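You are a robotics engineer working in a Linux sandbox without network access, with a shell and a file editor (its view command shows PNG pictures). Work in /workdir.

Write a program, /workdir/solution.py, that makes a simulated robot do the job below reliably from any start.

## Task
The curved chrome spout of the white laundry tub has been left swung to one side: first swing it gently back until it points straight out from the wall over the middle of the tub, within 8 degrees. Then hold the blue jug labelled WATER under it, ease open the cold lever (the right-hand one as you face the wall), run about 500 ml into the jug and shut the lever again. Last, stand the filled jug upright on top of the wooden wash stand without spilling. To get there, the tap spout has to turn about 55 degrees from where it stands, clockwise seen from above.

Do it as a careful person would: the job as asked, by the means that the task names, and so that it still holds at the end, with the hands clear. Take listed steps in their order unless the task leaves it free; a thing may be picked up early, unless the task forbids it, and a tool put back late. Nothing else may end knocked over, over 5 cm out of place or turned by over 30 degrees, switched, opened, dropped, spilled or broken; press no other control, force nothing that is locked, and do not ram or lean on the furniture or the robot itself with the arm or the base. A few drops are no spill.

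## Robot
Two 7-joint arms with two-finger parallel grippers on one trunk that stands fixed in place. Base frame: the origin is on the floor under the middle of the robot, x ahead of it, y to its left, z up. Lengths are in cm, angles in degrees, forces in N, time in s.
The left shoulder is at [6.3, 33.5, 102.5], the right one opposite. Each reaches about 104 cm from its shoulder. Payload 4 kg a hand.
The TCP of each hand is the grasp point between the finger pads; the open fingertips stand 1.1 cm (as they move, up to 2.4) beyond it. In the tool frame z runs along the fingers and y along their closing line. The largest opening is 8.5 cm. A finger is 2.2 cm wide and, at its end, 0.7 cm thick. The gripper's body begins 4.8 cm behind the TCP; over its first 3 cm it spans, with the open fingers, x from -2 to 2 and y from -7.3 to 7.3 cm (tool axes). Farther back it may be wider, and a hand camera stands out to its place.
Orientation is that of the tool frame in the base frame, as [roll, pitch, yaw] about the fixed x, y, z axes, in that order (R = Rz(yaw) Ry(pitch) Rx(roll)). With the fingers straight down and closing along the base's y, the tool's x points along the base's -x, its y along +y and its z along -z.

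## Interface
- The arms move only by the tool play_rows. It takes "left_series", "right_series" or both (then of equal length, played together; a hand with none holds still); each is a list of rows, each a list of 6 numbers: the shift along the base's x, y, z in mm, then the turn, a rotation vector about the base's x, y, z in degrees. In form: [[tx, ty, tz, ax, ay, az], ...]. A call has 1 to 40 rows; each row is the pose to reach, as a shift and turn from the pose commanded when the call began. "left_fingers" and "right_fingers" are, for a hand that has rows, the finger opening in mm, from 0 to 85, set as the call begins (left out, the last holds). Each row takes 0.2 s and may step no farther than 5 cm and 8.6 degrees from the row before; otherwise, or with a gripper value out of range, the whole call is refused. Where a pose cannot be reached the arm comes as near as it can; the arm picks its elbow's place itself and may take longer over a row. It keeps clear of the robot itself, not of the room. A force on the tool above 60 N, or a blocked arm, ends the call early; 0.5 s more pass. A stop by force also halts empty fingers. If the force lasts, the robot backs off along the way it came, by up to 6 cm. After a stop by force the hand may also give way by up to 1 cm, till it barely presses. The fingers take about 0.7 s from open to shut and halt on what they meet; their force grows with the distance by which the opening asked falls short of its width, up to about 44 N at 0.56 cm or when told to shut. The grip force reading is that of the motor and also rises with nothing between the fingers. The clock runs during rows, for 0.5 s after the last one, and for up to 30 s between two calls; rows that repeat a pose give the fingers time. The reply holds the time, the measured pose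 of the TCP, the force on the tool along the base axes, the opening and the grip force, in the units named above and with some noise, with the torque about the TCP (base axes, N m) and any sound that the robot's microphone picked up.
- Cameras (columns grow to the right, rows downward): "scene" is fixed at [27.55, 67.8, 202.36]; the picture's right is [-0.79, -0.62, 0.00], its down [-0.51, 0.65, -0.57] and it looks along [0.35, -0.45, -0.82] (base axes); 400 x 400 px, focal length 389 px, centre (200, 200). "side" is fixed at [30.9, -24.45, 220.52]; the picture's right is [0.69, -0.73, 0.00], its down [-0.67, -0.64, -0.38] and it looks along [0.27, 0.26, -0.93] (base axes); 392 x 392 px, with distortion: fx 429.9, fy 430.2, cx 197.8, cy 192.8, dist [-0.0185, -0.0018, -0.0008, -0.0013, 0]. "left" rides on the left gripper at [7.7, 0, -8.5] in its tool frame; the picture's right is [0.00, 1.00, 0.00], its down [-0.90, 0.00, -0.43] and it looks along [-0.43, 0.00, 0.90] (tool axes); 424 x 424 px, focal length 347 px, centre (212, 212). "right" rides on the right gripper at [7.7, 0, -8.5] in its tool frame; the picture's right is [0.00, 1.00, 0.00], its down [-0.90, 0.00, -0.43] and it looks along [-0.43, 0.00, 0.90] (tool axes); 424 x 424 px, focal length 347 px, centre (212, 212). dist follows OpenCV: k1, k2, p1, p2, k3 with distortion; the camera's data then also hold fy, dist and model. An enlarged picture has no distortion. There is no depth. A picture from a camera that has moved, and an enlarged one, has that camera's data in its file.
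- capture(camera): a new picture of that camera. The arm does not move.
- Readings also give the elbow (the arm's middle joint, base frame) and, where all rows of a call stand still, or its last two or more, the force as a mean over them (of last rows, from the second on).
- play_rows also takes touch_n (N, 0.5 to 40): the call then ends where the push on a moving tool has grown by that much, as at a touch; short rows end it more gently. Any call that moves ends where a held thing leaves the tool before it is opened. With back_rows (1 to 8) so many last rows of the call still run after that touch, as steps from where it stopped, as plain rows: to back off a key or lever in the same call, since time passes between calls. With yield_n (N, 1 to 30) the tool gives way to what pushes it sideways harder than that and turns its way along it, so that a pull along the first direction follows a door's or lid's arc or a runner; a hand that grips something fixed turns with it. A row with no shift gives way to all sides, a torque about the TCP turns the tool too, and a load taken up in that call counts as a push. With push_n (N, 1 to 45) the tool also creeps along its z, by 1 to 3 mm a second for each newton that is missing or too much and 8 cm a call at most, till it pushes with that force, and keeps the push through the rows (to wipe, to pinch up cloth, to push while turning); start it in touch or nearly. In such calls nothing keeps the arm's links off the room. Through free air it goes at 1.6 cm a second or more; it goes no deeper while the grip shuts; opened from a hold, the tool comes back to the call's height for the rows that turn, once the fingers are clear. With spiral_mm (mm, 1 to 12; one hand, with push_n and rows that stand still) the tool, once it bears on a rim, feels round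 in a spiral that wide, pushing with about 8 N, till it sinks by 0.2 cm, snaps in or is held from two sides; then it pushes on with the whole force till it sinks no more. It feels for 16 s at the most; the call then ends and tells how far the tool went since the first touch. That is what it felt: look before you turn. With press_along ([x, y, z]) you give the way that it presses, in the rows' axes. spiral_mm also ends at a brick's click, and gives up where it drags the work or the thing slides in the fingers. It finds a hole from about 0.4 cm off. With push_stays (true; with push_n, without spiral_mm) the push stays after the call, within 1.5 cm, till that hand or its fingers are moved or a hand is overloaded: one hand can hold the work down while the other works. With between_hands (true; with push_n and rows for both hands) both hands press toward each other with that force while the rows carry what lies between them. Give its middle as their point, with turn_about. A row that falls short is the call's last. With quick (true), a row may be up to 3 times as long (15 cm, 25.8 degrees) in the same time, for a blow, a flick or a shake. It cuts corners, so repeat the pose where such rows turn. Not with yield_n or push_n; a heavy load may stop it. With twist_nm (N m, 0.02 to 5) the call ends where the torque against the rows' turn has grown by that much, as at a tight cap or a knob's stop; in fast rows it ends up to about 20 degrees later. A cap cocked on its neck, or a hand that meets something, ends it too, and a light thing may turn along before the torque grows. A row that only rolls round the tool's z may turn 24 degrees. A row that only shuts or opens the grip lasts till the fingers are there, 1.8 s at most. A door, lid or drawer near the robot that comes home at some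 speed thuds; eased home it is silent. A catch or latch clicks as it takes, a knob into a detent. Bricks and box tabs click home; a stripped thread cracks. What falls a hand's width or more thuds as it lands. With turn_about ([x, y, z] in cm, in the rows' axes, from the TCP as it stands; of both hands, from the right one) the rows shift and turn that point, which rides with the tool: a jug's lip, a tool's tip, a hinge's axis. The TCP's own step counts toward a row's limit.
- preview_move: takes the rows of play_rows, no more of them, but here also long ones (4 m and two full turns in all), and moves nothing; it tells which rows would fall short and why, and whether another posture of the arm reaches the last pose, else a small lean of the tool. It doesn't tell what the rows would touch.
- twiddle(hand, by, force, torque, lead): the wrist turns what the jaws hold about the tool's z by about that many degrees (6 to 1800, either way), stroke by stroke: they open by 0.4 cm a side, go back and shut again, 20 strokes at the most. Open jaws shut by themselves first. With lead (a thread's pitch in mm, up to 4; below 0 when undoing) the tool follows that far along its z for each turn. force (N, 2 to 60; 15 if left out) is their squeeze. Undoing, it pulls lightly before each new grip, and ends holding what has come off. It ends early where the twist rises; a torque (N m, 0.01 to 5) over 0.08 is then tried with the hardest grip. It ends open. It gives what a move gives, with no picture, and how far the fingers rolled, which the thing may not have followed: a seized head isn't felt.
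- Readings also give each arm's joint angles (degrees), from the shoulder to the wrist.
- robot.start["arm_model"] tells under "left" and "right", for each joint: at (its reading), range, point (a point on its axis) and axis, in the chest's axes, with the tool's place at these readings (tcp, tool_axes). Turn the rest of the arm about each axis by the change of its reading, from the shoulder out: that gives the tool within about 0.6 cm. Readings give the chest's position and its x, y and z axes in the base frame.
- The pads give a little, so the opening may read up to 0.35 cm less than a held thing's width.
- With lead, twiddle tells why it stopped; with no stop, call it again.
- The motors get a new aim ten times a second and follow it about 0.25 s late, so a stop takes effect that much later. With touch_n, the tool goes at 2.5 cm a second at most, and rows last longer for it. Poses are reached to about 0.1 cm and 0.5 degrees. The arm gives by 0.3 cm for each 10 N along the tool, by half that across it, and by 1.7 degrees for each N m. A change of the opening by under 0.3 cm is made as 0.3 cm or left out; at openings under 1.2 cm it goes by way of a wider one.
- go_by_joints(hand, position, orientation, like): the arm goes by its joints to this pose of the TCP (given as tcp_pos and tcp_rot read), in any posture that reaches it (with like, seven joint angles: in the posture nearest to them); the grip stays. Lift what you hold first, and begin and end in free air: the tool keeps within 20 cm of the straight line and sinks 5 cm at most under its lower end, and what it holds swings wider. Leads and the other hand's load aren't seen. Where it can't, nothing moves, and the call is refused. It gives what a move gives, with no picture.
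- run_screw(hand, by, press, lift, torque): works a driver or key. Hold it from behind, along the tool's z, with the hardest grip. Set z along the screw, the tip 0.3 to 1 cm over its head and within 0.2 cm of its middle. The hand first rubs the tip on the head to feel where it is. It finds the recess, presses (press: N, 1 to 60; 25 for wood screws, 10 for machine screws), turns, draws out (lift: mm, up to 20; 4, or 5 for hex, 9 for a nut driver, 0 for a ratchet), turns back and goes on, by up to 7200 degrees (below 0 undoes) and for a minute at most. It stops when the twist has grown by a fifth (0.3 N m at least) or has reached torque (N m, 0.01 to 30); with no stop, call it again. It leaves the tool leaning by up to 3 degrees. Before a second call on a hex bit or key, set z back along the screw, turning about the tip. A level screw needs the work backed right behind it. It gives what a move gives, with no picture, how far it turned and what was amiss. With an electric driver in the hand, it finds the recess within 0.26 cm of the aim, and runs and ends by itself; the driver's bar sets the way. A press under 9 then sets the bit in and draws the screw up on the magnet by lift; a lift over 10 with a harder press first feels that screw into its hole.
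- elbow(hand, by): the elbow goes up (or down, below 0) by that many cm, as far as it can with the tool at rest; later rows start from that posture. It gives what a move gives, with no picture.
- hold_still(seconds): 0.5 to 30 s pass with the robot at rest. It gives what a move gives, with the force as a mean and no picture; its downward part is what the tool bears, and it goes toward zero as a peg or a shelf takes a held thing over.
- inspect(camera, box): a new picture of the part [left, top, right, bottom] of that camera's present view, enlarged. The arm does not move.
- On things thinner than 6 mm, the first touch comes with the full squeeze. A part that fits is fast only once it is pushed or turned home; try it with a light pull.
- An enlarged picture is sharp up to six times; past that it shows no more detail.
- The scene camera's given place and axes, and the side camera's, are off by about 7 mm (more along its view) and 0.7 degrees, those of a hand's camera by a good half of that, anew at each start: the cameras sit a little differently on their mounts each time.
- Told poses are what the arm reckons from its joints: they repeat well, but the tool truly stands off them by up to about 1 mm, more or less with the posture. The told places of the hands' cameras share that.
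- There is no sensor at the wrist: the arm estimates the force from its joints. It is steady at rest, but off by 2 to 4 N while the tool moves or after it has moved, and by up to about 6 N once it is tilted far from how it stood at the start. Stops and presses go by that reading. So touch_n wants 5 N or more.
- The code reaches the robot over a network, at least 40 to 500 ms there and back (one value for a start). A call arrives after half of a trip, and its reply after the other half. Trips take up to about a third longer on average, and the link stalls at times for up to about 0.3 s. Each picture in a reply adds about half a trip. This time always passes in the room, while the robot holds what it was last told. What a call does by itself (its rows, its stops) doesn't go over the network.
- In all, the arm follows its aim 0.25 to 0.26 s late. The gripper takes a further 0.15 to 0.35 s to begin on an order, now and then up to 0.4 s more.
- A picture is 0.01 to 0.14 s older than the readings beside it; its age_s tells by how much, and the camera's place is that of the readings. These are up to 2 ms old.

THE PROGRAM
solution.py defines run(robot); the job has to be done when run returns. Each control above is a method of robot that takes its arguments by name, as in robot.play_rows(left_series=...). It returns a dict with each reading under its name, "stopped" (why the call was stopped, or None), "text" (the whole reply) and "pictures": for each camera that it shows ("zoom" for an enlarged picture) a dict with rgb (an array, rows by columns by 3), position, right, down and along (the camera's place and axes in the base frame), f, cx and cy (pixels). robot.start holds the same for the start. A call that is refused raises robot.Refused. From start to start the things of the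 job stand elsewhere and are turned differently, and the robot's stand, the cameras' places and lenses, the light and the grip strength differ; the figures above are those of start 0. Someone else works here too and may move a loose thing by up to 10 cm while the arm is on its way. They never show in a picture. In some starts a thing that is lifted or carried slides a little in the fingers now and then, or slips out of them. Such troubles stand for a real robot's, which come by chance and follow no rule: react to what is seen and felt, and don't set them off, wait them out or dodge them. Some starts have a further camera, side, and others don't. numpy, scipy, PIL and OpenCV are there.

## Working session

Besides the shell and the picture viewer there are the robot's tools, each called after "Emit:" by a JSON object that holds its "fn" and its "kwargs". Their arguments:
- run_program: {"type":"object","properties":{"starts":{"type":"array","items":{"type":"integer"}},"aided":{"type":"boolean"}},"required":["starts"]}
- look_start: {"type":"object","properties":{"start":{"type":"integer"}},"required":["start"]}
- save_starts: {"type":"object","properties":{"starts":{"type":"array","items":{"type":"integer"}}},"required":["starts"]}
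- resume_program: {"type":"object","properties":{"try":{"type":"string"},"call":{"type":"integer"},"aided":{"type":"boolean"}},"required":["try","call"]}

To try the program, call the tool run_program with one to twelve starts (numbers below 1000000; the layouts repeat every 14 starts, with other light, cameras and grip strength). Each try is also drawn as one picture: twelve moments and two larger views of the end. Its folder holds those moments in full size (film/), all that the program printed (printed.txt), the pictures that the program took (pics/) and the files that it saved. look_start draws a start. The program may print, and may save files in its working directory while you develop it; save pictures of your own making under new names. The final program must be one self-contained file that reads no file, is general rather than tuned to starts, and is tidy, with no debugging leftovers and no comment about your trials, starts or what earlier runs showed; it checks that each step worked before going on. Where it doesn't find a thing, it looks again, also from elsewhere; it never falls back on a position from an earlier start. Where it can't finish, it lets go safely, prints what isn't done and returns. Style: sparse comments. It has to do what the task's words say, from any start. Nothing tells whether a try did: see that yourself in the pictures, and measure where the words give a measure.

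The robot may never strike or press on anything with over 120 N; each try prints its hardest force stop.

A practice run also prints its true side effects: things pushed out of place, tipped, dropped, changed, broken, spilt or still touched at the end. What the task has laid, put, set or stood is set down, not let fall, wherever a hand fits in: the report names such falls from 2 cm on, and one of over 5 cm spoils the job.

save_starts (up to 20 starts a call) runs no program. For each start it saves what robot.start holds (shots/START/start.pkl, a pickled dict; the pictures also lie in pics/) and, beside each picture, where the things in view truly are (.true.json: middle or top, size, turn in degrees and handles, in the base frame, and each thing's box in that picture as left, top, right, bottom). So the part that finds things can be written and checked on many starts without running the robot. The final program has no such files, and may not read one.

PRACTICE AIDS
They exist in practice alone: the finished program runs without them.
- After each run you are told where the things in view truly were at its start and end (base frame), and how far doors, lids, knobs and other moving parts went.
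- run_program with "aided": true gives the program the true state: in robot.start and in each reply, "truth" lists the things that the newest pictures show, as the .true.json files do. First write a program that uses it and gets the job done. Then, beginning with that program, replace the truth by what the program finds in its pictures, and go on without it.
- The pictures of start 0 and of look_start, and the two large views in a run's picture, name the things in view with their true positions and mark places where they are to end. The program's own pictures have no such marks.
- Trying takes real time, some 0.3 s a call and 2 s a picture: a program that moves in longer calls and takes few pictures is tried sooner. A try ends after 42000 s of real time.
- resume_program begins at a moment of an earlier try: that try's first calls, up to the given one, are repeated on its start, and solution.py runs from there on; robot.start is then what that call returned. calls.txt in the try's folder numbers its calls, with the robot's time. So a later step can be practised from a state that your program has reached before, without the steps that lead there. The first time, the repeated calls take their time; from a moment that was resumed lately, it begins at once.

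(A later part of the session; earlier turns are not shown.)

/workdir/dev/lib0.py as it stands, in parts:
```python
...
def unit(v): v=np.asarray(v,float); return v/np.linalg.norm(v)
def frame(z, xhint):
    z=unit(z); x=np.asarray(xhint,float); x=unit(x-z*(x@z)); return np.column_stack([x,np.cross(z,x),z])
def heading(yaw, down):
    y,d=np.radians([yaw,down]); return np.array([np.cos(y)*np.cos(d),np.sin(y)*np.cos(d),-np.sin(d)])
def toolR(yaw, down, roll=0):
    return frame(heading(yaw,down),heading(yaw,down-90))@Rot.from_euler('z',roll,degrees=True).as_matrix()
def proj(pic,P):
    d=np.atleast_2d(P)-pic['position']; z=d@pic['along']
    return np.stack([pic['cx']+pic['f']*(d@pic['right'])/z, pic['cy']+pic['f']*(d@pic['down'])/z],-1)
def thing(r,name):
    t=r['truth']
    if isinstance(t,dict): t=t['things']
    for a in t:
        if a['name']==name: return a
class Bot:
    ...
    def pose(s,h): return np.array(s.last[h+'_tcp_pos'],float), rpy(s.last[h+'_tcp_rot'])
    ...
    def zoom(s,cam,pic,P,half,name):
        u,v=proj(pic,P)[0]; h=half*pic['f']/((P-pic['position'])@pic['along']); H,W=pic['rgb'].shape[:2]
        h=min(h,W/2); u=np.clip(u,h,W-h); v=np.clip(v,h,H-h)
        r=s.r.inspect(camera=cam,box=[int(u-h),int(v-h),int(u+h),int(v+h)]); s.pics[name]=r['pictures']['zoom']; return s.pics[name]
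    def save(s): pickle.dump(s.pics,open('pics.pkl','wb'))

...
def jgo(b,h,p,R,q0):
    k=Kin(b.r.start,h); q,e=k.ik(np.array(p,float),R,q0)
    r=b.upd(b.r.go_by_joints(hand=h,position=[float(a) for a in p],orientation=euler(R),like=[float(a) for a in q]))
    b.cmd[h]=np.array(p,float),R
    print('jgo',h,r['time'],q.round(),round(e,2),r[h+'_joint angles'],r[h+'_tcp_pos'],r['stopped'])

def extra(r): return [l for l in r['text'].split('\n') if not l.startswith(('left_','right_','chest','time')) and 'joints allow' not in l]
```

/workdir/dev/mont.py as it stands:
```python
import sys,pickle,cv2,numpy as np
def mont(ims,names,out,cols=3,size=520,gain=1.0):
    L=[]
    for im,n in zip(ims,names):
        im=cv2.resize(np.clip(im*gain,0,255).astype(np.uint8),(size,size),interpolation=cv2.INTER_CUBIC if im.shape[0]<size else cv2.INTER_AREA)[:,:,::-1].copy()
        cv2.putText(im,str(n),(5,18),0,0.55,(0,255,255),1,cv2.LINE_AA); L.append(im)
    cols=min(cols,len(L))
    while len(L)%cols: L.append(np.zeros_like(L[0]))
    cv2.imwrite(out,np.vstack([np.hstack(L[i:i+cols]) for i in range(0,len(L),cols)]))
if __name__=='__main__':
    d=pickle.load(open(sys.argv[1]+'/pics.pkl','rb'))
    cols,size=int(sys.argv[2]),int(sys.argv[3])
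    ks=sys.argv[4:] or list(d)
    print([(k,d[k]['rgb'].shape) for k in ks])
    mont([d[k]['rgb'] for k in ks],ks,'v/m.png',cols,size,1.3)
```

Emit:
{"fn": "run_program", "kwargs": {"starts": [8,9], "aided": true}}

```text
start 8: the program ran to its end; ended at 121 s after 99 calls; force stops 0; side effects: none; picture: runs/006_start8/film.png
truly, at the start (base frame, cm): tap spout middle [83.7, -21.4, 113.0], turned to 55.0 degrees (shut 0.0, open 60.0); water jug middle [66.7, 47.1, 97.0], turned -162.0 degrees; wash stand top [66.0, 38.0, 90.0], turned -90.0 degrees; wash sponge middle [49.0, 27.0, 91.8]
truly, at the end (base frame, cm): tap spout middle [80.4, -15.2, 113.0], turned to 0.9 degrees (shut 0.0, open 60.0); water jug middle [67.3, 37.3, 97.0], turned 177.0 degrees; wash stand top [66.0, 38.0, 90.0], turned -90.0 degrees; cold tap middle [88.2, -21.4, 93.1], turned to 0.7 degrees (shut 0.0, open 85.0); hot tap middle [88.2, -8.7, 93.1], turned to 0.0 degrees (shut 0.0, open 85.0); hand cleaner pump middle [81.1, 27.0, 110.6], slid to -0.0 (shut 0.0, open 2.2); wash sponge middle [49.0, 27.0, 91.8]; muddy hub cover middle [49.0, 52.5, 91.6], turned -90.0 degrees; hand cleaner bottle middle [84.0, 27.0, 98.5], turned -90.0 degrees; hardware tin middle [86.7, 50.6, 135.0], turned -91.0 degrees; plug middle [87.9, 7.0, 87.3], turned -90.0 degrees; safety goggles middle [88.4, 27.8, 142.7], turned 90.0 degrees; spray bottle middle [74.0, 73.0, 103.5], turned -90.0 degrees; hardware tin middle [87.2, 62.3, 135.0], turned -93.0 degrees; scrubbing brush middle [52.0, 75.3, 94.3], turned -90.0 degrees
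truly, parts that move: tap spout turns from 0 (shut) to 60 (open) degrees: 55 at the start, 0.9 to 55 on the way, 0.9 at the end; hand cleaner pump slides from 0 (shut) to 22 (open) mm: -0 at the start, -0 to -0 on the way, -0 at the end; cold tap turns from 0 (shut) to 85 (open) degrees: -0 at the start, -0 to 39.5 on the way, 0.7 at the end; hot tap turns from 0 (shut) to 85 (open) degrees: 0 at the start, 0 to 0 on the way, 0 at the end
10.7, 14.0], 'yaw': 139.0, 'tilt': 7, 'foot_top_z': [83.8, 99.6]}
go right t 96.8 [87.85, -22.65, 98.02] want [ 87.9 -22.6  98. ] F [3.3, 0.4, -0.9] T [0.02, -0.37, 0.06] open 3.47 0.1 J [140.3, -84.5, 103.2, 66.8, -13.1, 21.3, 91.0] [38.99, -58.7, 107.08] []
go right t 98.7 [81.14, -29.81, 99.37] want [ 81.1 -29.9  99.4] F [2.3, -1.4, -1.0] T [0.01, -0.33, 0.32] open 3.47 0.0 J [127.1, -82.7, 101.4, 79.3, -11.8, 22.1, 90.8] [32.19, -65.39, 108.4] []
go left t 103.0 [56.89, -5.27, 108.99] want [ 57.   -5.2 109. ] F [1.8, -0.6, -8.1] T [-0.16, 0.03, -0.07] open 0.77 23.8 J [11.2, 20.6, -29.7, 93.3, 7.6, 23.9, 4.4] [20.3, 30.78, 142.0] []
go left t 110.4 [66.26, 32.79, 104.98] want [ 66.2  32.8 105. ] F [-2.1, -0.5, -3.4] T [-0.27, -0.07, 0.26] open 0.77 24.2 J [-5.5, 16.0, -6.9, 104.9, 8.2, 14.4, -7.5] [17.41, 34.6, 142.89] []
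{'name': 'water jug', 'centre': [67.1, 37.4, 98.8], 'size': [11.0, 10.7, 14.0], 'yaw': -176.0, 'tilt': 8, 'foot_top_z': [90.9, 106.7]}
go left t 112.0 [66.17, 32.78, 103.96] want [ 66.2  32.8 104. ] F [-2.0, -0.5, -1.9] T [-0.17, 0.06, 0.21] open 0.77 24.0 J [-5.0, 16.6, -6.4, 106.2, 8.6, 12.5, -8.0] [17.89, 34.59, 142.81] []
go left t 112.9 [66.15, 32.81, 103.73] want [ 66.2  32.8 103.6] F [-1.5, -0.6, 0.6] T [-0.14, 0.14, 0.13] open 0.77 23.7 J [-4.4, 16.8, -5.7, 106.4, 9.0, 12.0, -8.3] [18.0, 34.51, 142.77] []
go left t 113.7 [66.18, 32.67, 103.68] want [ 66.2  32.8 103.3] F [-0.8, -1.9, 5.4] T [-0.15, 0.31, 0.11] open 0.77 23.4 J [-3.7, 16.8, -5.1, 106.4, 9.4, 12.1, -8.8] [18.11, 34.32, 142.8] []
go left t 114.5 [66.21, 32.62, 103.61] want [ 66.2  32.8 103. ] F [-0.4, -1.1, 7.1] T [-0.14, 0.37, -0.03] open 0.77 24.0 J [-2.8, 16.9, -4.3, 106.4, 9.8, 12.2, -9.3] [18.1, 34.11, 142.8] []
go left t 115.3 [66.21, 32.6, 103.6] want [ 66.2  32.8 102.7] F [-1.0, -2.2, 9.8] T [-0.07, 0.51, 0.0] open 0.77 24.3 J [-2.7, 16.9, -4.2, 106.4, 9.8, 12.1, -9.3] [18.1, 34.11, 142.8] []
go left t 117.5 [66.26, 32.72, 103.05] want [ 66.2  32.8 103. ] F [-1.2, 2.2, 2.1] T [-0.27, -0.03, 0.03] open 3.04 0.3 J [-3.5, 17.4, -4.8, 107.2, 9.5, 10.4, -9.0] [18.39, 34.29, 142.69] []
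go left t 119.3 [66.19, 32.8, 111.1] want [ 66.2  32.8 111. ] F [1.1, 0.6, -0.4] T [-0.08, -0.12, -0.12] open 3.04 0.0 J [-9.7, 12.5, -12.2, 97.7, 8.0, 25.1, -6.9] [14.79, 35.09, 143.59] []
go left t 121.0 [58.24, 37.71, 115.03] want [ 58.2  37.8 115. ] F [-1.3, -2.8, -1.4] T [0.27, -0.43, 0.24] open 8.51 0.1 J [-24.0, 0.7, -15.1, 103.5, -11.8, 31.5, 16.5] [6.11, 33.7, 144.59] []

start 9: the program ran to its end; ended at 135 s after 99 calls; force stops 0; side effects: none; picture: runs/006_start9/film.png
truly, at the start (base frame, cm): tap spout middle [78.7, -21.4, 113.0], turned to 55.0 degrees (shut 0.0, open 60.0); water jug middle [67.3, 42.2, 97.0], turned 75.0 degrees; wash stand top [61.0, 38.0, 90.0], turned -90.0 degrees; wash sponge middle [44.0, 27.0, 91.8]; muddy hub cover middle [44.0, 45.1, 91.6], turned -90.0 degrees; hand cleaner pump middle [76.1, 27.0, 110.6], slid to -0.0 (shut 0.0, open 2.2)
truly, at the end (base frame, cm): tap spout middle [75.4, -15.2, 113.0], turned to 1.3 degrees (shut 0.0, open 60.0); water jug middle [62.9, 37.1, 97.0], turned 44.0 degrees; wash stand top [61.0, 38.0, 90.0], turned -90.0 degrees; cold tap middle [83.2, -21.4, 93.1], turned to 0.0 degrees (shut 0.0, open 85.0); hot tap middle [83.2, -8.7, 93.1], turned to 0.0 degrees (shut 0.0, open 85.0); hand cleaner pump middle [76.1, 27.0, 110.6], slid to -0.0 (shut 0.0, open 2.2); muddy hub cover middle [44.0, 45.1, 91.6], turned -90.0 degrees; wash sponge middle [44.0, 27.0, 91.8]; hand cleaner bottle middle [79.0, 27.0, 98.5], turned -90.0 degrees; hardware tin middle [81.7, 50.6, 135.0], turned -91.0 degrees; plug middle [82.9, 7.0, 87.3], turned -90.0 degrees; safety goggles middle [83.4, 27.8, 142.7], turned 90.0 degrees; spray bottle middle [69.0,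 73.0, 103.5], turned -90.0 degrees; hardware tin middle [82.2, 62.3, 135.0], turned -93.0 degrees; scrubbing brush middle [47.0, 75.3, 94.3], turned -90.0 degrees
truly, parts that move: tap spout turns from 0 (shut) to 60 (open) degrees: 55 at the start, 1.3 to 55 on the way, 1.3 at the end; hand cleaner pump slides from 0 (shut) to 22 (open) mm: -0 at the start, -0 to -0 on the way, -0 at the end; cold tap turns from 0 (shut) to 85 (open) degrees: -0 at the start, -0 to 39.2 on the way, 0 at the end; hot tap turns from 0 (shut) to 85 (open) degrees: 0 at the start, 0 to 0 on the way, 0 at the end
': 10.0, 'tilt': 9, 'foot_top_z': [83.2, 99.2]}
go right t 108.1 [82.86, -22.64, 98.05] want [ 82.9 -22.6  98. ] F [5.2, 1.3, -4.8] T [0.32, -0.37, 0.41] open 3.51 0.0 J [133.8, -85.8, 99.2, 80.5, -7.1, 13.2, 88.2] [36.01, -62.3, 106.21] []
go right t 110.2 [76.15, -29.81, 99.43] want [ 76.1 -29.9  99.4] F [6.5, 1.5, -5.4] T [0.5, -0.08, 0.33] open 3.51 0.0 J [120.7, -84.0, 98.1, 90.9, -6.1, 16.0, 87.3] [28.41, -68.3, 107.5] []
go left t 114.6 [51.96, -5.25, 108.98] want [ 52.   -5.2 109. ] F [0.1, 1.2, -7.3] T [-0.49, -0.09, -0.45] open 0.66 44.4 J [4.9, 17.2, -41.3, 99.7, 21.0, 23.2, -11.5] [18.1, 32.7, 142.8] []
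go left t 122.1 [61.16, 32.82, 105.01] want [ 61.2  32.8 105. ] F [0.0, -0.4, -5.7] T [-0.21, -0.06, -0.26] open 0.66 44.5 J [-16.3, 10.4, -19.1, 113.2, 19.6, 12.4, -18.2] [12.99, 35.59, 143.89] []
{'name': 'water jug', 'centre': [62.6, 37.6, 98.4], 'size': [11.0, 10.7, 14.0], 'yaw': 54.0, 'tilt': 9, 'foot_top_z': [90.3, 106.4]}
go left t 123.8 [61.3, 32.74, 104.31] want [ 61.2  32.8 104. ] F [0.5, -1.2, 2.6] T [0.02, 0.2, -0.23] open 0.66 44.8 J [-13.1, 11.0, -15.9, 113.7, 21.9, 11.4, -21.1] [13.49, 35.3, 143.8] []
go left t 124.9 [61.2, 32.63, 104.23] want [ 61.2  32.8 103.6] F [-0.2, -1.4, 10.4] T [-0.03, 0.52, -0.35] open 0.62 44.8 J [-11.6, 10.9, -14.6, 113.9, 23.0, 11.3, -22.3] [13.5, 35.11, 143.77] []
go left t 125.8 [61.21, 32.55, 104.2] want [ 61.2  32.8 103.3] F [-1.4, -4.8, 12.6] T [0.34, 0.47, -0.05] open 0.62 44.3 J [-10.9, 10.9, -13.9, 114.0, 23.4, 11.3, -22.9] [13.59, 35.01, 143.79] []
go left t 126.7 [61.26, 32.45, 104.14] want [ 61.2  32.8 103. ] F [-2.2, -3.3, 15.4] T [0.17, 0.59, -0.2] open 0.62 44.7 J [-10.2, 11.0, -13.5, 113.8, 23.7, 11.4, -23.3] [13.58, 34.9, 143.79] []
go left t 127.6 [61.26, 32.43, 104.13] want [ 61.2  32.8 102.7] F [-2.7, -2.6, 19.4] T [0.14, 0.77, -0.23] open 0.62 44.6 J [-10.1, 11.0, -13.4, 113.8, 23.8, 11.4, -23.4] [13.7, 34.9, 143.81] []
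go left t 129.4 [61.18, 32.92, 103.2] want [ 61.2  32.8 103. ] F [0.3, 0.7, 4.2] T [0.13, 0.08, -0.35] open 3.0 0.5 J [-11.8, 11.7, -14.1, 115.1, 23.3, 9.2, -22.5] [14.1, 35.31, 143.71] []
go left t 132.0 [61.23, 32.85, 110.91] want [ 61.2  32.8 111. ] F [-0.4, -0.6, 2.0] T [0.22, -0.04, -0.17] open 3.0 0.0 J [-22.4, 6.9, -25.3, 105.3, 10.2, 23.6, -9.4] [10.19, 35.37, 144.31] []
go left t 134.2 [53.22, 37.72, 114.92] want [ 53.2  37.8 115. ] F [0.3, 0.7, 2.1] T [-0.05, 0.03, -0.34] open 8.5 0.0 J [-33.7, -6.5, -19.8, 109.9, -21.3, 33.5, 26.6] [1.59, 30.69, 144.3] []
```

```bash
cd /workdir; for s in 8 9; do sed "s/ J \[.*\] \(\[.*\]\)$/ \1/; s/want \[[^]]*\]//; s/'size.*'yaw'//" runs/006_start$s/printed.txt | cut -c1-170 | sed -n '15,61p' | awk '!/^  w/ || (++n%2==0)'; done; python3 dev/mont.py runs/006_start9 4 340 j0 j2 f0 fs lv0 lv2 w25 w35 full fulls up up2
```

```text
go left t 42.7 [68.06, 42.02, 111.01]  F [-0.7, -0.2, -0.2] T [0.01, -0.09, 0.04] open 3.04 0.1 []
go left t 44.7 [68.04, 42.04, 102.97]  F [-0.9, -1.0, -0.1] T [0.12, -0.23, 0.1] open 3.04 0.0 []
go left t 47.0 [68.06, 42.06, 103.04]  F [-1.2, -0.2, 2.0] T [0.17, -0.31, 0.01] open 0.96 23.5 []
go left t 48.6 [68.02, 42.01, 108.02]  F [0.2, -0.1, -0.3] T [-0.19, 0.09, -0.03] open 0.91 24.1 []
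{'name': 'water jug', 'centre': [66.9, 46.5, 101.9], : -162.0, 'tilt': 2, 'foot_top_z': [94.6, 109.2]}
go left t 55.6 [64.9, -19.27, 97.9]  F [0.9, 1.1, -1.6] T [-0.1, -0.05, -0.11] open 0.77 24.5 []
go right t 58.5 [87.85, -22.68, 98.04]  F [1.5, -1.1, -0.1] T [-0.18, -0.32, 0.08] open 3.52 0.1 []
go right t 60.5 [87.87, -22.72, 98.03]  F [2.1, -1.6, -0.3] T [-0.19, -0.33, 0.13] open 1.28 23.5 []
  w 62.8 [1.04, 0.77, -1.41] [-0.03, -0.04, -0.12] [64.96, -19.2, 97.97] 0.8 []
go right t 63.8 [87.46, -22.7, 98.03]  F [7.3, -1.2, -0.6] T [0.33, -0.3, 0.07] open 1.28 23.7 []
  w 65.9 [1.04, 0.76, -1.46] [-0.03, -0.07, -0.11] [64.97, -19.2, 97.96] 0.77 []
5 3.5
go right t 67.1 [86.85, -22.68, 97.96]  F [8.6, -0.4, -0.5] T [0.3, -0.38, 0.15] open 1.28 23.9 []
  w 69.2 [1.04, 0.75, -1.59] [-0.03, -0.06, -0.12] [64.97, -19.2, 97.96] 0.77 []
10 8.8
go right t 70.4 [86.23, -22.66, 97.84]  F [7.3, -0.1, -1.3] T [0.44, -0.51, 0.05] open 1.28 23.7 []
  w 72.5 [1.09, 0.73, -1.77] [-0.05, -0.01, -0.12] [64.98, -19.2, 97.95] 0.77 []
15 14.2
go right t 73.7 [85.66, -22.59, 97.69]  F [9.3, -0.9, -0.3] T [0.29, -0.39, 0.21] open 1.28 23.5 []
  w 75.9 [1.08, 0.73, -2.12] [-0.07, 0.0, -0.12] [64.97, -19.2, 97.93] 0.77 []
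20 19.2
go right t 77.1 [85.11, -22.58, 97.46]  F [9.4, 0.7, 1.7] T [0.07, -0.18, 0.27] open 1.28 23.9 []
  w 79.2 [1.08, 0.73, -2.61] [-0.06, 0.01, -0.13] [64.97, -19.21, 97.92] 0.77 []
25 24.2
go right t 80.4 [84.6, -22.55, 97.24]  F [8.6, -0.1, -0.2] T [0.19, -0.34, 0.22] open 1.28 24.0 []
  w 82.5 [1.13, 0.48, -3.39] [-0.04, 0.04, -0.11] [64.96, -19.2, 97.89] 0.77 []
30 29.3
go right t 83.7 [84.07, -22.53, 96.87]  F [8.5, 1.4, 2.8] T [0.08, -0.19, 0.24] open 1.28 23.8 []
  w 85.9 [1.14, 0.45, -4.22] [-0.05, 0.08, -0.11] [64.96, -19.21, 97.86] 0.77 []
35 34.6
go right t 87.0 [83.59, -22.48, 96.58]  F [9.5, 2.4, 0.8] T [0.07, -0.32, 0.23] open 1.28 24.1 []
  w 89.2 [1.1, 0.43, -5.18] [-0.07, 0.1, -0.11] [64.98, -19.22, 97.83] 0.77 []
40 39.5
go right t 91.9 [88.07, -22.33, 98.23]  F [0.2, 1.7, 1.4] T [-0.77, -0.59, 0.05] open 1.36 23.5 []
  w 94.0 [1.09, 0.49, -5.81] [-0.08, 0.13, -0.1] [64.97, -19.22, 97.84] 0.77 []
0.8 {'name': 'water jug', 'centre': [68.9, -16.5, 91.7], : 139.0, 'tilt': 7, 'foot_top_z': [83.8, 99.6]}
go left t 44.9 [68.6, 37.16, 111.01]  F [-0.8, 0.9, 2.2] T [-0.05, -0.05, -0.33] open 2.96 0.1 []
go left t 47.1 [68.56, 37.15, 103.05]  F [-0.2, 1.9, 0.7] T [-0.01, -0.06, -0.43] open 2.96 0.0 []
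go left t 49.4 [68.59, 37.12, 103.18]  F [-0.9, 0.1, 4.1] T [0.3, 0.14, -0.28] open 0.94 44.6 []
go left t 52.2 [68.71, 37.12, 107.91]  F [-2.7, 1.5, -0.3] T [-0.13, -0.28, -0.51] open 0.7 44.9 []
{'name': 'water jug', 'centre': [68.2, 42.0, 101.3], : 72.0, 'tilt': 4, 'foot_top_z': [93.9, 108.8]}
go left t 59.6 [59.94, -19.26, 97.97]  F [-0.1, 1.3, -0.5] T [-0.36, -0.22, -0.39] open 0.66 44.4 []
go right t 62.3 [82.87, -22.6, 98.01]  F [5.3, 0.3, -3.5] T [0.23, -0.08, 0.38] open 3.51 0.1 []
go right t 64.7 [82.85, -22.62, 98.03]  F [5.3, 0.1, -3.5] T [0.46, -0.42, 0.4] open 1.29 44.3 []
  w 67.3 [0.33, 1.22, -1.34] [-0.4, -0.21, -0.39] [59.97, -19.27, 97.94] 0.62 []
go right t 68.5 [82.47, -22.6, 98.01]  F [10.6, 2.3, -4.9] T [1.09, -0.25, 0.25] open 1.29 44.7 []
  w 70.9 [0.31, 1.21, -1.33] [-0.4, -0.21, -0.38] [59.98, -19.28, 97.94] 0.62 []
5 3.2
go right t 72.5 [81.88, -22.58, 97.94]  F [12.3, 3.5, -3.8] T [0.96, -0.28, 0.42] open 1.29 45.1 []
  w 74.9 [0.29, 1.21, -1.41] [-0.41, -0.21, -0.39] [59.98, -19.27, 97.93] 0.62 []
10 8.3
go right t 76.5 [81.27, -22.57, 97.85]  F [11.7, 3.1, -2.8] T [0.96, -0.23, 0.49] open 1.29 44.8 []
  w 78.9 [0.28, 1.23, -1.66] [-0.41, -0.2, -0.39] [59.97, -19.27, 97.92] 0.62 []
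15 13.4
go right t 80.5 [80.75, -22.55, 97.7]  F [12.6, 2.9, -2.3] T [0.94, -0.23, 0.66] open 1.29 44.4 []
  w 82.8 [0.28, 1.21, -2.07] [-0.42, -0.18, -0.39] [59.98, -19.25, 97.91] 0.62 []
20 18.7
go right t 84.5 [80.11, -22.53, 97.48]  F [11.2, 4.4, -2.5] T [1.02, -0.38, 0.45] open 1.29 44.9 []
  w 86.9 [0.29, 1.22, -2.66] [-0.43, -0.15, -0.39] [59.98, -19.26, 97.89] 0.62 []
25 23.8
go right t 88.6 [79.59, -22.5, 97.23]  F [12.0, 3.2, -2.5] T [0.82, -0.21, 0.77] open 1.29 44.6 []
  w 91.0 [0.31, 1.15, -3.3] [-0.42, -0.1, -0.39] [59.98, -19.26, 97.86] 0.62 []
30 28.8
go right t 92.6 [79.08, -22.49, 96.94]  F [11.2, 3.8, -2.5] T [0.73, -0.21, 0.71] open 1.29 44.5 []
  w 95.0 [0.29, 1.16, -4.24] [-0.45, -0.06, -0.39] [59.99, -19.25, 97.85] 0.62 []
35 33.8
go right t 96.7 [78.58, -22.44, 96.57]  F [12.9, 4.2, -1.2] T [0.73, -0.01, 1.04] open 1.29 44.0 []
  w 99.0 [0.3, 1.17, -5.33] [-0.48, 0.0, -0.39] [59.99, -19.28, 97.82] 0.66 []
40 39.2
go right t 102.1 [82.82, -22.6, 98.06]  F [-3.3, -0.5, -4.1] T [-0.45, -1.0, 0.5] open 1.29 44.7 []
  w 104.5 [-0.47, 0.33, -5.58] [-0.33, -0.08, -0.28] [59.96, -19.29, 97.83] 0.66 []
-0.0 {'name': 'water jug', 'centre': [64.3, -16.9, 91.2], : 10.0, 'tilt': 9, 'foot_top_z': [83.2, 99.2]}
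[('j0', (424, 424, 3)), ('j2', (424, 424, 3)), ('f0', (424, 424, 3)), ('fs', (400, 400, 3)), ('lv0', (424, 424, 3)), ('lv2', (424, 424, 3)), ('w25', (424, 424, 3)), ('w35', (424, 424, 3)), ('full', (424, 424, 3)), ('fulls', (400, 400, 3)), ('up', (424, 424, 3)), ('up2', (424, 424, 3))]
```

View /workdir/v/m.png

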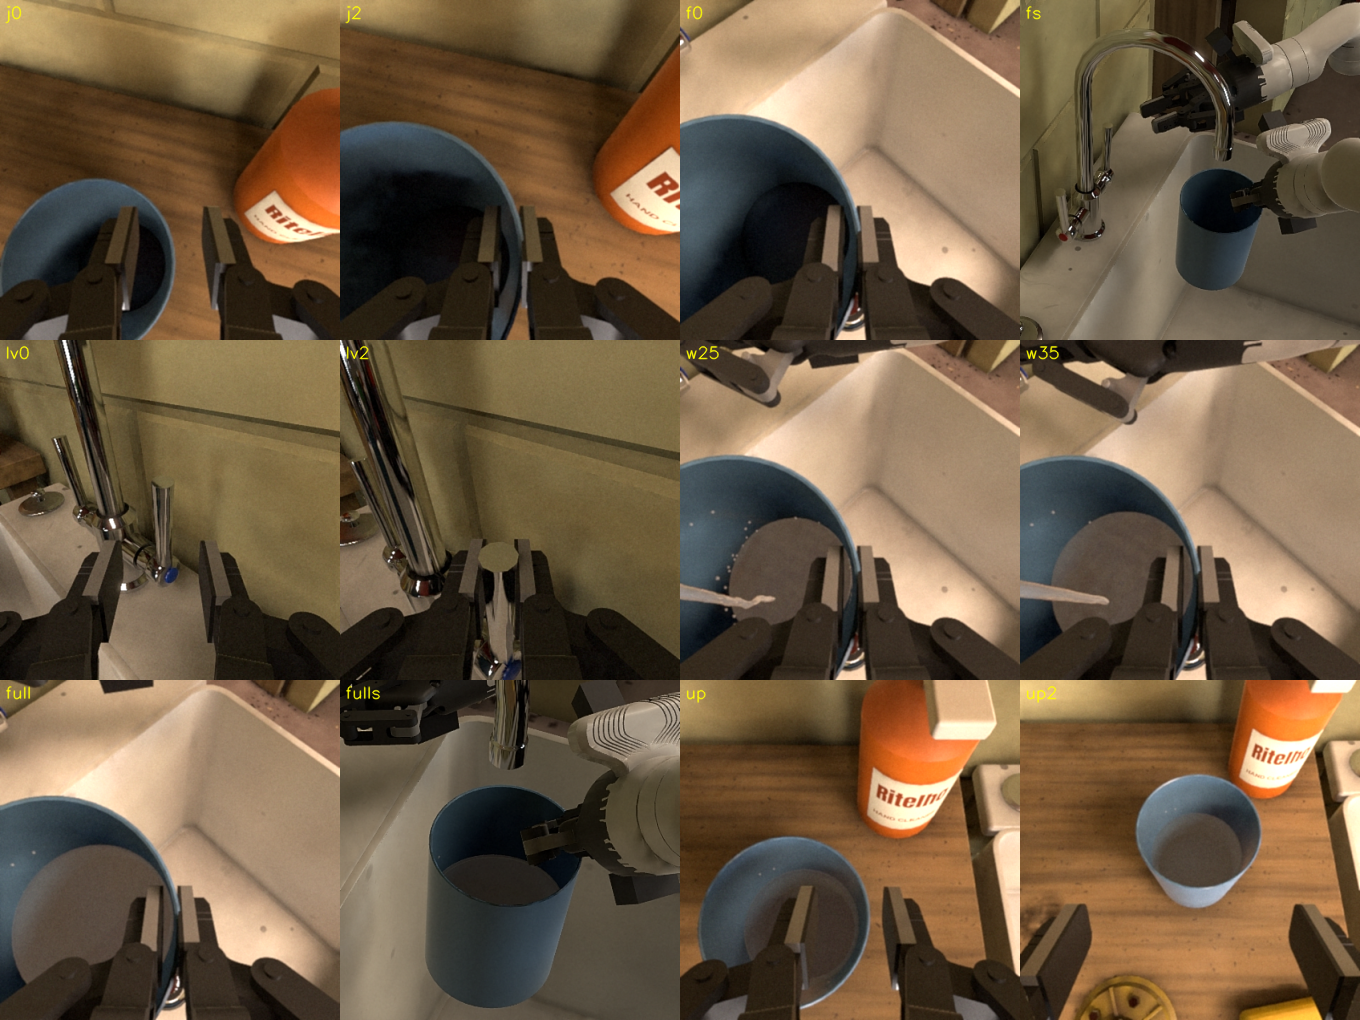

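```bash
cd /workdir; tail -2 runs/006_start8/calls.txt; cat > dev/e5.py <<'E'
def run(robot):
    import io,contextlib
    b=Bot(robot)
    def jug(): return thing(robot.capture(camera='left'),'water jug')
    def go(*a,**k):
        with contextlib.redirect_stdout(io.StringIO()): return b.go('left',*a,**k)
    for tilt,depth,back in [(45,1,1.2),(45,2,.5),(45,2,1.2),(45,.3,1.2),(60,1,.8),(60,2,.5),(60,3,.5),(60,.3,.8),(75,1,.4),(75,2.5,.2),(35,1,1),(35,1.6,.6)]:
        J=np.array(jug()['centre']); hd=0; R=toolR(hd,tilt); g=np.r_[J[:2],104.0-depth]+5.1*heading(hd-90,0)-back*heading(hd,0)
        go([(g+[0,0,7],R)],fingers=30); r0=go([(g,R)],step=1.5); r=go([(g,R)]*4,fingers=0); j1=jug()
        go([(g+[0,0,4],R),(g+[-3,4,4],R),(g+[0,0,4],R)],step=1); r2=robot.hold_still(seconds=10); j2=jug()
        print(tilt,depth,back,'F',r0['left_force'],r['left_force'],'open',r['left_opening'],r2['left_opening'],'closed',(j1['centre']-J).round(1),j1['tilt'],'lifted',(j2['centre']-J-[0,0,4]).round(1),j2['tilt'],j2['foot_top_z'],extra(r2))
        g=g+[0,0,94-j2['foot_top_z'][0]-.4]+np.r_[np.array([64,40])-j2['centre'][:2],0]
        go([(g+[0,0,2],R),(g,R)],step=.7); go([(g,R)]*4,fingers=30); go([(g+[0,0,7],R)],step=1.5)
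E
cat dev/lib0.py dev/e5.py > solution.py
```

```text
98 121.0 s play_rows
99 121.1 s capture
```

Emit:
{"fn": "resume_program", "kwargs": {"try": "006_start8", "call": 99, "aided": true}}

```text
start 8: the program ran to its end; ended at 411 s after 132 calls; force stops 0; side effects: none; picture: runs/007_start8/film.png
truly, at the start (base frame, cm): tap spout middle [83.7, -21.4, 113.0], turned to 55.0 degrees (shut 0.0, open 60.0); water jug middle [66.7, 47.1, 97.0], turned -162.0 degrees; wash stand top [66.0, 38.0, 90.0], turned -90.0 degrees; wash sponge middle [49.0, 27.0, 91.8]
truly, at the end (base frame, cm): tap spout middle [80.4, -15.2, 113.0], turned to 0.9 degrees (shut 0.0, open 60.0); water jug middle [64.0, 40.2, 97.0], turned -155.0 degrees; wash stand top [66.0, 38.0, 90.0], turned -90.0 degrees; cold tap middle [88.2, -21.4, 93.1], turned to 0.7 degrees (shut 0.0, open 85.0); hand cleaner pump middle [81.1, 27.0, 110.6], slid to -0.0 (shut 0.0, open 2.2); hot tap middle [88.2, -8.7, 93.1], turned to 0.0 degrees (shut 0.0, open 85.0); wash sponge middle [49.0, 27.0, 91.8]; hand cleaner bottle middle [84.0, 27.0, 98.5], turned -90.0 degrees; muddy hub cover middle [49.0, 52.5, 91.6], turned -90.0 degrees; hardware tin middle [86.7, 50.6, 135.0], turned -91.0 degrees; safety goggles middle [88.4, 27.8, 142.7], turned 90.0 degrees; plug middle [87.9, 7.0, 87.3], turned -90.0 degrees; spray bottle middle [74.0, 73.0, 103.5], turned -90.0 degrees; hardware tin middle [87.2, 62.3, 135.0], turned -93.0 degrees
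truly, parts that move: tap spout turns from 0 (shut) to 60 (open) degrees: 55 at the start, 0.9 to 55 on the way, 0.9 at the end; hand cleaner pump slides from 0 (shut) to 22 (open) mm: -0 at the start, -0 to -0 on the way, -0 at the end; cold tap turns from 0 (shut) to 85 (open) degrees: -0 at the start, -0 to 39.5 on the way, 0.7 at the end; hot tap turns from 0 (shut) to 85 (open) degrees: 0 at the start, 0 to 0 on the way, 0 at the end
45 1 1.2 F [-0.2, 0.1, 6.5] [-0.4, 1.3, 6.1] open 0.8 0.77 closed [-0.7  0.   0.1] 1 lifted [-0.8 -0.4 -0.6] 3 [93.0, 107.8] []
45 2 0.5 F [0.8, -0.1, 13.1] [0.0, 1.3, 11.7] open 1.2 0.83 closed [-0.5 -0.1  0.2] 2 lifted [ 0.  -0.6 -1.3] 5 [92.1, 107.3] []
45 2 1.2 F [-1.3, 2.6, 16.5] [-0.1, 1.6, 16.5] open 1.04 0.32 closed [-0.9  0.1  0.2] 2 lifted [-0.6  0.1 -4. ] 0 [90.0, 104.0] []
45 0.3 1.2 F [-1.6, 0.7, 2.3] [-1.7, 0.3, 1.5] open 0.72 0.0 closed [-0.9  0.   0. ] 0 lifted [-1.6 -1.4 -4. ] 0 [90.0, 104.0] []
60 1 0.8 F [-0.9, 1.5, 0.3] [1.0, 1.1, -0.8] open 0.67 0.0 closed [-0.3 -0.1  0. ] 0 lifted [ 0.   1.1 -4. ] 0 [90.0, 104.0] []
60 2 0.5 F [0.0, -0.9, 0.0] [1.0, 0.2, 2.0] open 0.83 0.32 closed [-0.5 -0.1  0. ] 0 lifted [-0.7  0.1 -4. ] 0 [90.0, 104.0] []
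60 3 0.5 F [1.3, 0.5, 3.8] [-0.1, 1.7, 3.5] open 1.12 0.83 closed [-0.8 -0.2  0.2] 2 lifted [-0.3 -0.4 -0.3] 6 [92.9, 108.5] []
60 0.3 0.8 F [-0.1, 0.2, 1.2] [0.4, -1.0, 1.7] open 0.61 0.61 closed [-0.4 -0.1  0. ] 0 lifted [-0.4 -0.3 -0.3] 3 [93.4, 108.0] []
75 1 0.4 F [-1.1, 0.6, 0.4] [-0.5, 0.6, 0.4] open 0.51 0.45 closed [-0.1  0.   0. ] 0 lifted [-0.1 -0.1 -0.3] 2 [93.4, 107.9] []
75 2.5 0.2 F [-1.2, 1.4, 0.8] [-0.3, 1.4, 0.0] open 0.51 0.51 closed [-0.1 -0.1  0. ] 0 lifted [-0.1 -0.3 -0.2] 2 [93.6, 108.0] []
35 1 1 F [-0.7, 0.2, 12.5] [0.4, 0.6, 10.7] open 0.8 0.77 closed [-0.5  0.1  0.1] 1 lifted [-0.5 -0.5 -1.2] 3 [92.5, 107.1] []
35 1.6 0.6 F [-1.3, -0.2, 18.0] [-1.0, 2.4, 17.4] open 1.2 0.8 closed [-0.5  0.1  0.1] 1 lifted [ 0.2 -0.8 -1.8] 7 [91.5, 106.8] []
```

```bash
cd /workdir; cat > dev/e5.py <<'E'
def run(robot):
    import io,contextlib
    b=Bot(robot)
    def jug(): return thing(robot.capture(camera='left'),'water jug')
    def go(*a,**k):
        with contextlib.redirect_stdout(io.StringIO()): return b.go('left',*a,**k)
    for tilt,depth,back in [(60,2,.2),(60,2,.5),(60,1,.8),(60,1,.4),(60,2,.5),(60,1,.8),(55,1.5,.3),(55,1.5,0),(55,1,.3),(65,2,.2),(65,2.5,0),(50,1,.3)]:
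        J=np.array(jug()['centre']); hd=0; R=toolR(hd,tilt); g=np.r_[J[:2],104.0-depth]+5.1*heading(hd-90,0)-back*heading(hd,0)
        go([(g+[0,0,7],R)],fingers=30); r0=go([(g,R)],step=1.5); r=go([(g,R)]*4,fingers=0); j1=jug()
        log=[]
        for d in ([0,0,1],[0,0,2],[0,0,4],[-3,4,4],[0,0,4]):
            x=go([(g+d,R)],step=1); log.append((x['left_opening'],x['left_grasp_force'],*extra(x)))
        for i in range(2):
            r2=x=robot.hold_still(seconds=4); log.append((x['left_opening'],x['left_grasp_force'],*extra(x)))
        j2=jug()
        print(tilt,depth,back,'Fz',r0['left_force'][2],r['left_force'][2],'open',r['left_opening'],'closed',(j1['centre']-J).round(1),j1['tilt'],'lifted',(j2['centre']-J-[0,0,4]).round(1),j2['tilt'],j2['foot_top_z'],log)
        g=g+[0,0,94-j2['foot_top_z'][0]-.4]+np.r_[np.array([64,40])-j2['centre'][:2],0]
        go([(g+[0,0,2],R),(g,R)],step=.7); go([(g,R)]*4,fingers=30); go([(g+[0,0,7],R)],step=1.5)
E
cat dev/lib0.py dev/e5.py > solution.py
```

```text
(no output)
```

Emit:
{"fn": "resume_program", "kwargs": {"try": "006_start8", "call": 99, "aided": true}}

```text
start 8: the program ran to its end; ended at 423 s after 192 calls; force stops 0; side effects: none; picture: runs/008_start8/film.png
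truly, at the start (base frame, cm): tap spout middle [83.7, -21.4, 113.0], turned to 55.0 degrees (shut 0.0, open 60.0); water jug middle [66.7, 47.1, 97.0], turned -162.0 degrees; wash stand top [66.0, 38.0, 90.0], turned -90.0 degrees; wash sponge middle [49.0, 27.0, 91.8]
truly, at the end (base frame, cm): tap spout middle [80.4, -15.2, 113.0], turned to 0.9 degrees (shut 0.0, open 60.0); water jug middle [64.0, 40.0, 97.0], turned 180.0 degrees; cold tap middle [88.2, -21.4, 93.1], turned to 0.7 degrees (shut 0.0, open 85.0); hand cleaner pump middle [81.1, 27.0, 110.6], slid to -0.0 (shut 0.0, open 2.2); hot tap middle [88.2, -8.7, 93.1], turned to 0.0 degrees (shut 0.0, open 85.0); hand cleaner bottle middle [84.0, 27.0, 98.5], turned -90.0 degrees; wash sponge middle [49.0, 27.0, 91.8]; muddy hub cover middle [49.0, 52.5, 91.6], turned -90.0 degrees; hardware tin middle [86.7, 50.6, 135.0], turned -91.0 degrees; safety goggles middle [88.4, 27.8, 142.7], turned 90.0 degrees; plug middle [87.9, 7.0, 87.3], turned -90.0 degrees; spray bottle middle [74.0, 73.0, 103.5], turned -90.0 degrees; hardware tin middle [87.2, 62.3, 135.0], turned -93.0 degrees
truly, parts that move: tap spout turns from 0 (shut) to 60 (open) degrees: 55 at the start, 0.9 to 55 on the way, 0.9 at the end; cold tap turns from 0 (shut) to 85 (open) degrees: 0.7 at the start, 0.7 to 0.7 on the way, 0.7 at the end; hot tap turns from 0 (shut) to 85 (open) degrees: 0 at the start, 0 to 0 on the way, 0 at the end; hand cleaner pump slides from 0 (shut) to 22 (open) mm: -0 at the start, -0 to -0 on the way, -0 at the end
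60 2 0.2 Fz 2.5 2.4 open 0.8 closed [-0.3 -0.2  0. ] 0 lifted [ 0.3 -0.3 -3.7] 4 [89.8, 104.8] [(0.77, 24.0), (0.77, 24.1), (0.51, 22.3), (0.51, 23.0), (0.51, 22.3), (0.51, 22.9), (0.51, 22.4)]
60 2 0.5 Fz 1.4 3.3 open 0.8 closed [-0.5 -0.1  0. ] 0 lifted [-0.6 -0.4 -0.2] 3 [93.5, 108.1] [(0.77, 23.9), (0.77, 23.9), (0.77, 23.6), (0.77, 23.5), (0.77, 23.5), (0.77, 23.9), (0.77, 23.5)]
60 1 0.8 Fz 1.4 2.6 open 0.67 closed [-0.5  0.   0. ] 1 lifted [-0.6 -0.2 -0.2] 2 [93.6, 108.0] [(0.64, 23.7), (0.64, 24.4), (0.64, 23.7), (0.64, 23.3), (0.64, 23.7), (0.64, 23.8), (0.64, 24.4)]
60 1 0.4 Fz 1.8 1.4 open 0.67 closed [-0.2  0.   0. ] 0 lifted [-0.1 -0.1 -0.5] 2 [93.1, 107.8] [(0.64, 24.0), (0.64, 23.7), (0.64, 23.9), (0.64, 23.9), (0.64, 23.7), (0.64, 23.4), (0.64, 24.0)]
60 2 0.5 Fz 1.0 4.2 open 0.83 closed [-0.5  0.   0.1] 1 lifted [-0.2 -0.2 -0.6] 3 [93.0, 107.7] [(0.72, 23.5), (0.72, 23.8), (0.64, 22.9), (0.64, 24.2), (0.64, 24.0), (0.64, 23.7), (0.64, 23.4)]
60 1 0.8 Fz 2.6 1.7 open 0.72 closed [-0.4  0.   0. ] 0 lifted [-0.3 -0.2 -1.2] 2 [92.6, 107.0] [(0.83, 0.8), (0.64, 23.6), (0.64, 23.9), (0.64, 23.8), (0.64, 24.4), (0.64, 23.9), (0.64, 24.1)]
55 1.5 0.3 Fz -0.8 1.5 open 0.91 closed [-0.3 -0.1  0. ] 0 lifted [ 0.4 -0.2 -0.5] 5 [92.9, 108.2] [(0.83, 24.0), (0.83, 23.7), (0.83, 23.6), (0.83, 23.9), (0.67, 23.6), (0.67, 23.7), (0.67, 23.8)]
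55 1.5 0 Fz 2.1 1.9 open 0.83 closed [ 0.1 -0.2  0. ] 0 lifted [ 0.2 -0.4 -0.5] 3 [93.2, 107.8] [(0.8, 23.8), (0.8, 23.4), (0.77, 23.8), (0.77, 23.1), (0.77, 24.0), (0.77, 23.7), (0.77, 23.5)]
55 1 0.3 Fz -0.3 0.2 open 0.72 closed [ 0.  -0.1  0. ] 0 lifted [-0.1 -0.4 -0.2] 2 [93.5, 108.0] [(0.67, 23.6), (0.67, 23.8), (0.67, 23.4), (0.67, 23.6), (0.67, 23.4), (0.67, 23.9), (0.67, 23.6)]
65 2 0.2 Fz 2.1 1.5 open 0.72 closed [-0.1 -0.1  0. ] 0 lifted [-0.2 -0.3 -0.2] 2 [93.6, 108.0] [(0.67, 23.7), (0.67, 23.4), (0.67, 24.0), (0.67, 24.3), (0.67, 24.6), (0.67, 23.7), (0.67, 23.9)]
65 2.5 0 Fz 0.5 1.3 open 0.8 closed [-0.1 -0.2  0. ] 0 lifted [-0.1 -0.3 -0.2] 2 [93.6, 108.1] [(0.77, 24.0), (0.77, 24.0), (0.77, 23.3), (0.77, 23.3), (0.77, 23.9), (0.77, 23.5), (0.77, 23.8)]
50 1 0.3 Fz -0.2 0.8 open 0.83 closed [-0.1 -0.1  0. ] 0 lifted [-0.1 -0.4 -0.3] 3 [93.3, 108.1] [(0.8, 24.0), (0.8, 23.5), (0.8, 23.9), (0.8, 23.7), (0.8, 23.6), (0.8, 23.8), (0.8, 23.6)]
```

```bash
cd /workdir; cat > dev/t3.py <<'E'
exec(open('dev/lib0.py').read())
import json
from scipy.optimize import least_squares
def tri(o):
    L=[(pickle.load(open(f'shots/{i}/start.pkl','rb'))['pictures']['scene'],np.r_[json.load(open(f'shots/{i}/pics/000_scene.true.json'))['things'][0]['pivot'][:2],0],uv) for i,uv in o.items()]
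    s=least_squares(lambda X:np.concatenate([proj(p,X+Q)[0]-uv for p,Q,uv in L]),[0,50,120.]); return s.x.round(1),s.fun.std().round(1)
print('shelf',tri({0:(87,180),2:(108,136),3:(127,156),4:(101,113),1:(103,217),12:(100,229),13:(108,235),14:(69,186),15:(130,187),16:(118,211),17:(105,224),18:(110,210)}))
print('pegboard',tri({0:(117,150),2:(120,150),3:(161,137),4:(150,120)}))
E
python3 dev/t3.py
cat > dev/e6.py <<'E'
def lever_pose(P,a):
    M=Rot.from_euler('y',-a,degrees=True).as_matrix()
    rod=M@unit([0,-1,8.]); hub=np.array([P[0],P[1]-6.39,91.0])
    R=frame(heading(47,8),rod)
    return hub+7*rod-0.5*R[:,2],R
def run(robot):
    b=Bot(robot); log={}
    def cap(cam,name):
        r=robot.capture(camera=cam); b.pics[name]=dict(r['pictures'][cam],truth=r['truth'],cam=cam,tcp=b.pose('left')); return b.pics[name]
    def jug(pic): return np.array(thing(pic,'water jug')['centre'])
    for c in robot.start['pictures']: b.pics['start_'+c]=dict(robot.start['pictures'][c],truth=robot.start['truth'],cam=c)
    scene=robot.start['pictures']['scene']
    P=np.array(thing(robot.start,'tap spout')['pivot']); P[2]=0
    jgo(b,'left',[45,38,124],toolR(5,40),[0,0,0,90,0,45,0])
    jgo(b,'right',[45,-25,124],toolR(10,40),[0,0,0,90,0,45,0])
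    cap('left','l0'); cap('right','r0'); cap('scene','s0')
    A=(P+[-33,-2,117],toolR(0,10)); B=(P+[-30,-22,117],toolR(30,10))
    b.go('right',[A]); b.zoom('right',cap('right','A'),P+[0,0,94],12,'Az')
    b.go('right',[B]); b.zoom('right',cap('right','B'),P+[0,0,94],12,'Bz')
    def sp(a):
        R=toolR(10+a*.3,15); return P-19*heading(a,0)+[0,0,111.5]-.5*R[:,2],R
    p,R=sp(55)
    b.go('right',[(p-8*R[:,2],R)],fingers=60); b.go('right',[(p,R)],step=1.5)
    b.go('right',[(p,R)],fingers=29)
    b.go('right',[sp(x) for x in np.linspace(55,-1,30)])
    p,R=sp(-1); b.go('right',[(p,R)],fingers=85); b.go('right',[(p-8*R[:,2],R),A]); cap('right','A2')
    q,S=lever_pose(P,0)
    b.go('right',[(q-20*S[:,2]+[-4,-4,8],S),(q-8*S[:,2],S)]); b.zoom('right',cap('right','L'),P+[0,-5,94],8,'Lz')
    b.go('left',[(P+[-36,52,128],toolR(0,45))]); J=jug(cap('left','survey'))
    b.zoom('scene',scene,P+[-22,55,90],32,'sstand')
    tilt,depth=(50,1.1) if J[0]-P[0]>-5 else (60,2)
    hd=-15 if J[0]-P[0]>-14 else 10
    R=toolR(hd,tilt)
    b.go('left',[(np.r_[J[:2],116]-6*heading(hd,0),R)]); J=jug(cap('left','look'))
    for i in range(3):
        g=np.r_[J[:2],104-depth]+5.1*heading(hd-90,0)
        b.go('left',[(g+[0,0,7],R)],fingers=32); J2=jug(cap('left','hover'))
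        if np.linalg.norm(J2-J)<.5: break
        J=J2
    b.go('left',[(g,R)],step=1,touch_n=10); cap('left','pre')
    b.go('left',[(g,R)],fingers=0); cap('left','held')
    b.go('left',[(g+[0,0,3],R)],step=1); print(jug(cap('left','lifted')))
    v=g+[0,0,5.5]; v[0]=min(v[0],P[0]-26)
    b.go('left',[(v,R)],step=1.5)
    hd=-50; R=toolR(hd,tilt); f=P+[-19,0,96]+6.3*heading(hd-90,0)-1.2*heading(hd,0); st=f+[-6,12,0]
    b.go('left',[(np.r_[st[:2],v[2]],R),(st,R),(f,R)],step=2,turn=4)
    print(thing(cap('left','f0'),'water jug')); b.zoom('scene',scene,P+[-19,0,102],17,'fs')
    b.go('right',[(q,S)],step=1,fingers=35); b.go('right',[(q,S)],fingers=0)
    W=[]
    def w(s=1):
        r=robot.hold_still(seconds=s); W.append((r['time'],*r['left_mean force'],*r['left_torque'],r['left_tcp_pos'][2],r['left_opening'])); return -r['left_mean force'][2]/.00981
    w(); w0=w()
    b.go('right',[lever_pose(P,a) for a in np.linspace(0,30,13)[1:]]); x=0
    for i in range(40):
        x0=x; x=w()-w0
        if x+(x-x0)*1.4>500: break
    b.go('right',[lever_pose(P,a) for a in np.linspace(30,0,13)[1:]]); print('lever',thing(robot.capture(camera='right'),'cold tap')['now'])
    b.go('right',[lever_pose(P,a) for a in (-1.5,-3,-4,-5)]); print('lever',thing(robot.capture(camera='right'),'cold tap')['now'])
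    w(); print('ml',w()-w0, np.diff([-a[3]/.00981 for a in W]).round())
    print(thing(cap('left','full'),'water jug'))
    b.go('right',[(q,S)],fingers=35); b.go('right',[(q,S)],fingers=35); b.go('right',[(q-8*S[:,2],S)],step=1.5); b.go('right',[(q-8*S[:,2],S)],fingers=85);  b.zoom('right',cap('right','L2'),P+[0,-5,94],8,'L2z')
    b.go('left',[(st,R),(np.r_[st[:2],v[2]],R)],step=1.5); cap('left','back'); b.zoom('scene',scene,P+[-22,55,90],32,'sstand2')
    hd=0; R=toolR(hd,tilt); g=P+[-21,53,104-depth]+5.1*heading(hd-90,0)
    b.go('left',[(g+[-5,-10,5.5],R),(g+[0,0,5.5],R),(g+[0,0,3],R)],step=1.5,turn=3)
    b.go('left',[(g+[0,0,-.5],R)],step=.2,touch_n=9); print(thing(cap('left','down'),'water jug'))
    p=b.cmd['left'][0]
    b.go('left',[(p,R)],fingers=32); b.go('left',[(g+[0,0,8],R)],step=1.5)
    b.go('left',[(P+[-29,53,116],toolR(0,40))],fingers=85); cap('left','end')
    b.zoom('scene',scene,P+[-21,53,99],10,'send')
    b.save(); pickle.dump(W,open('w.pkl','wb'))
E
cat dev/lib0.py dev/e6.py > solution.py
cat >> solution.py <<'E'
_run=run
def run(robot):
    import contextlib
    with open('log.txt','w') as f, contextlib.redirect_stdout(f): _run(robot)
E
```

```text
shelf (array([ -6.2,  50.5, 130.5]), np.float64(3.6))
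pegboard (array([  3. ,  33.5, 119.2]), np.float64(2.3))
```

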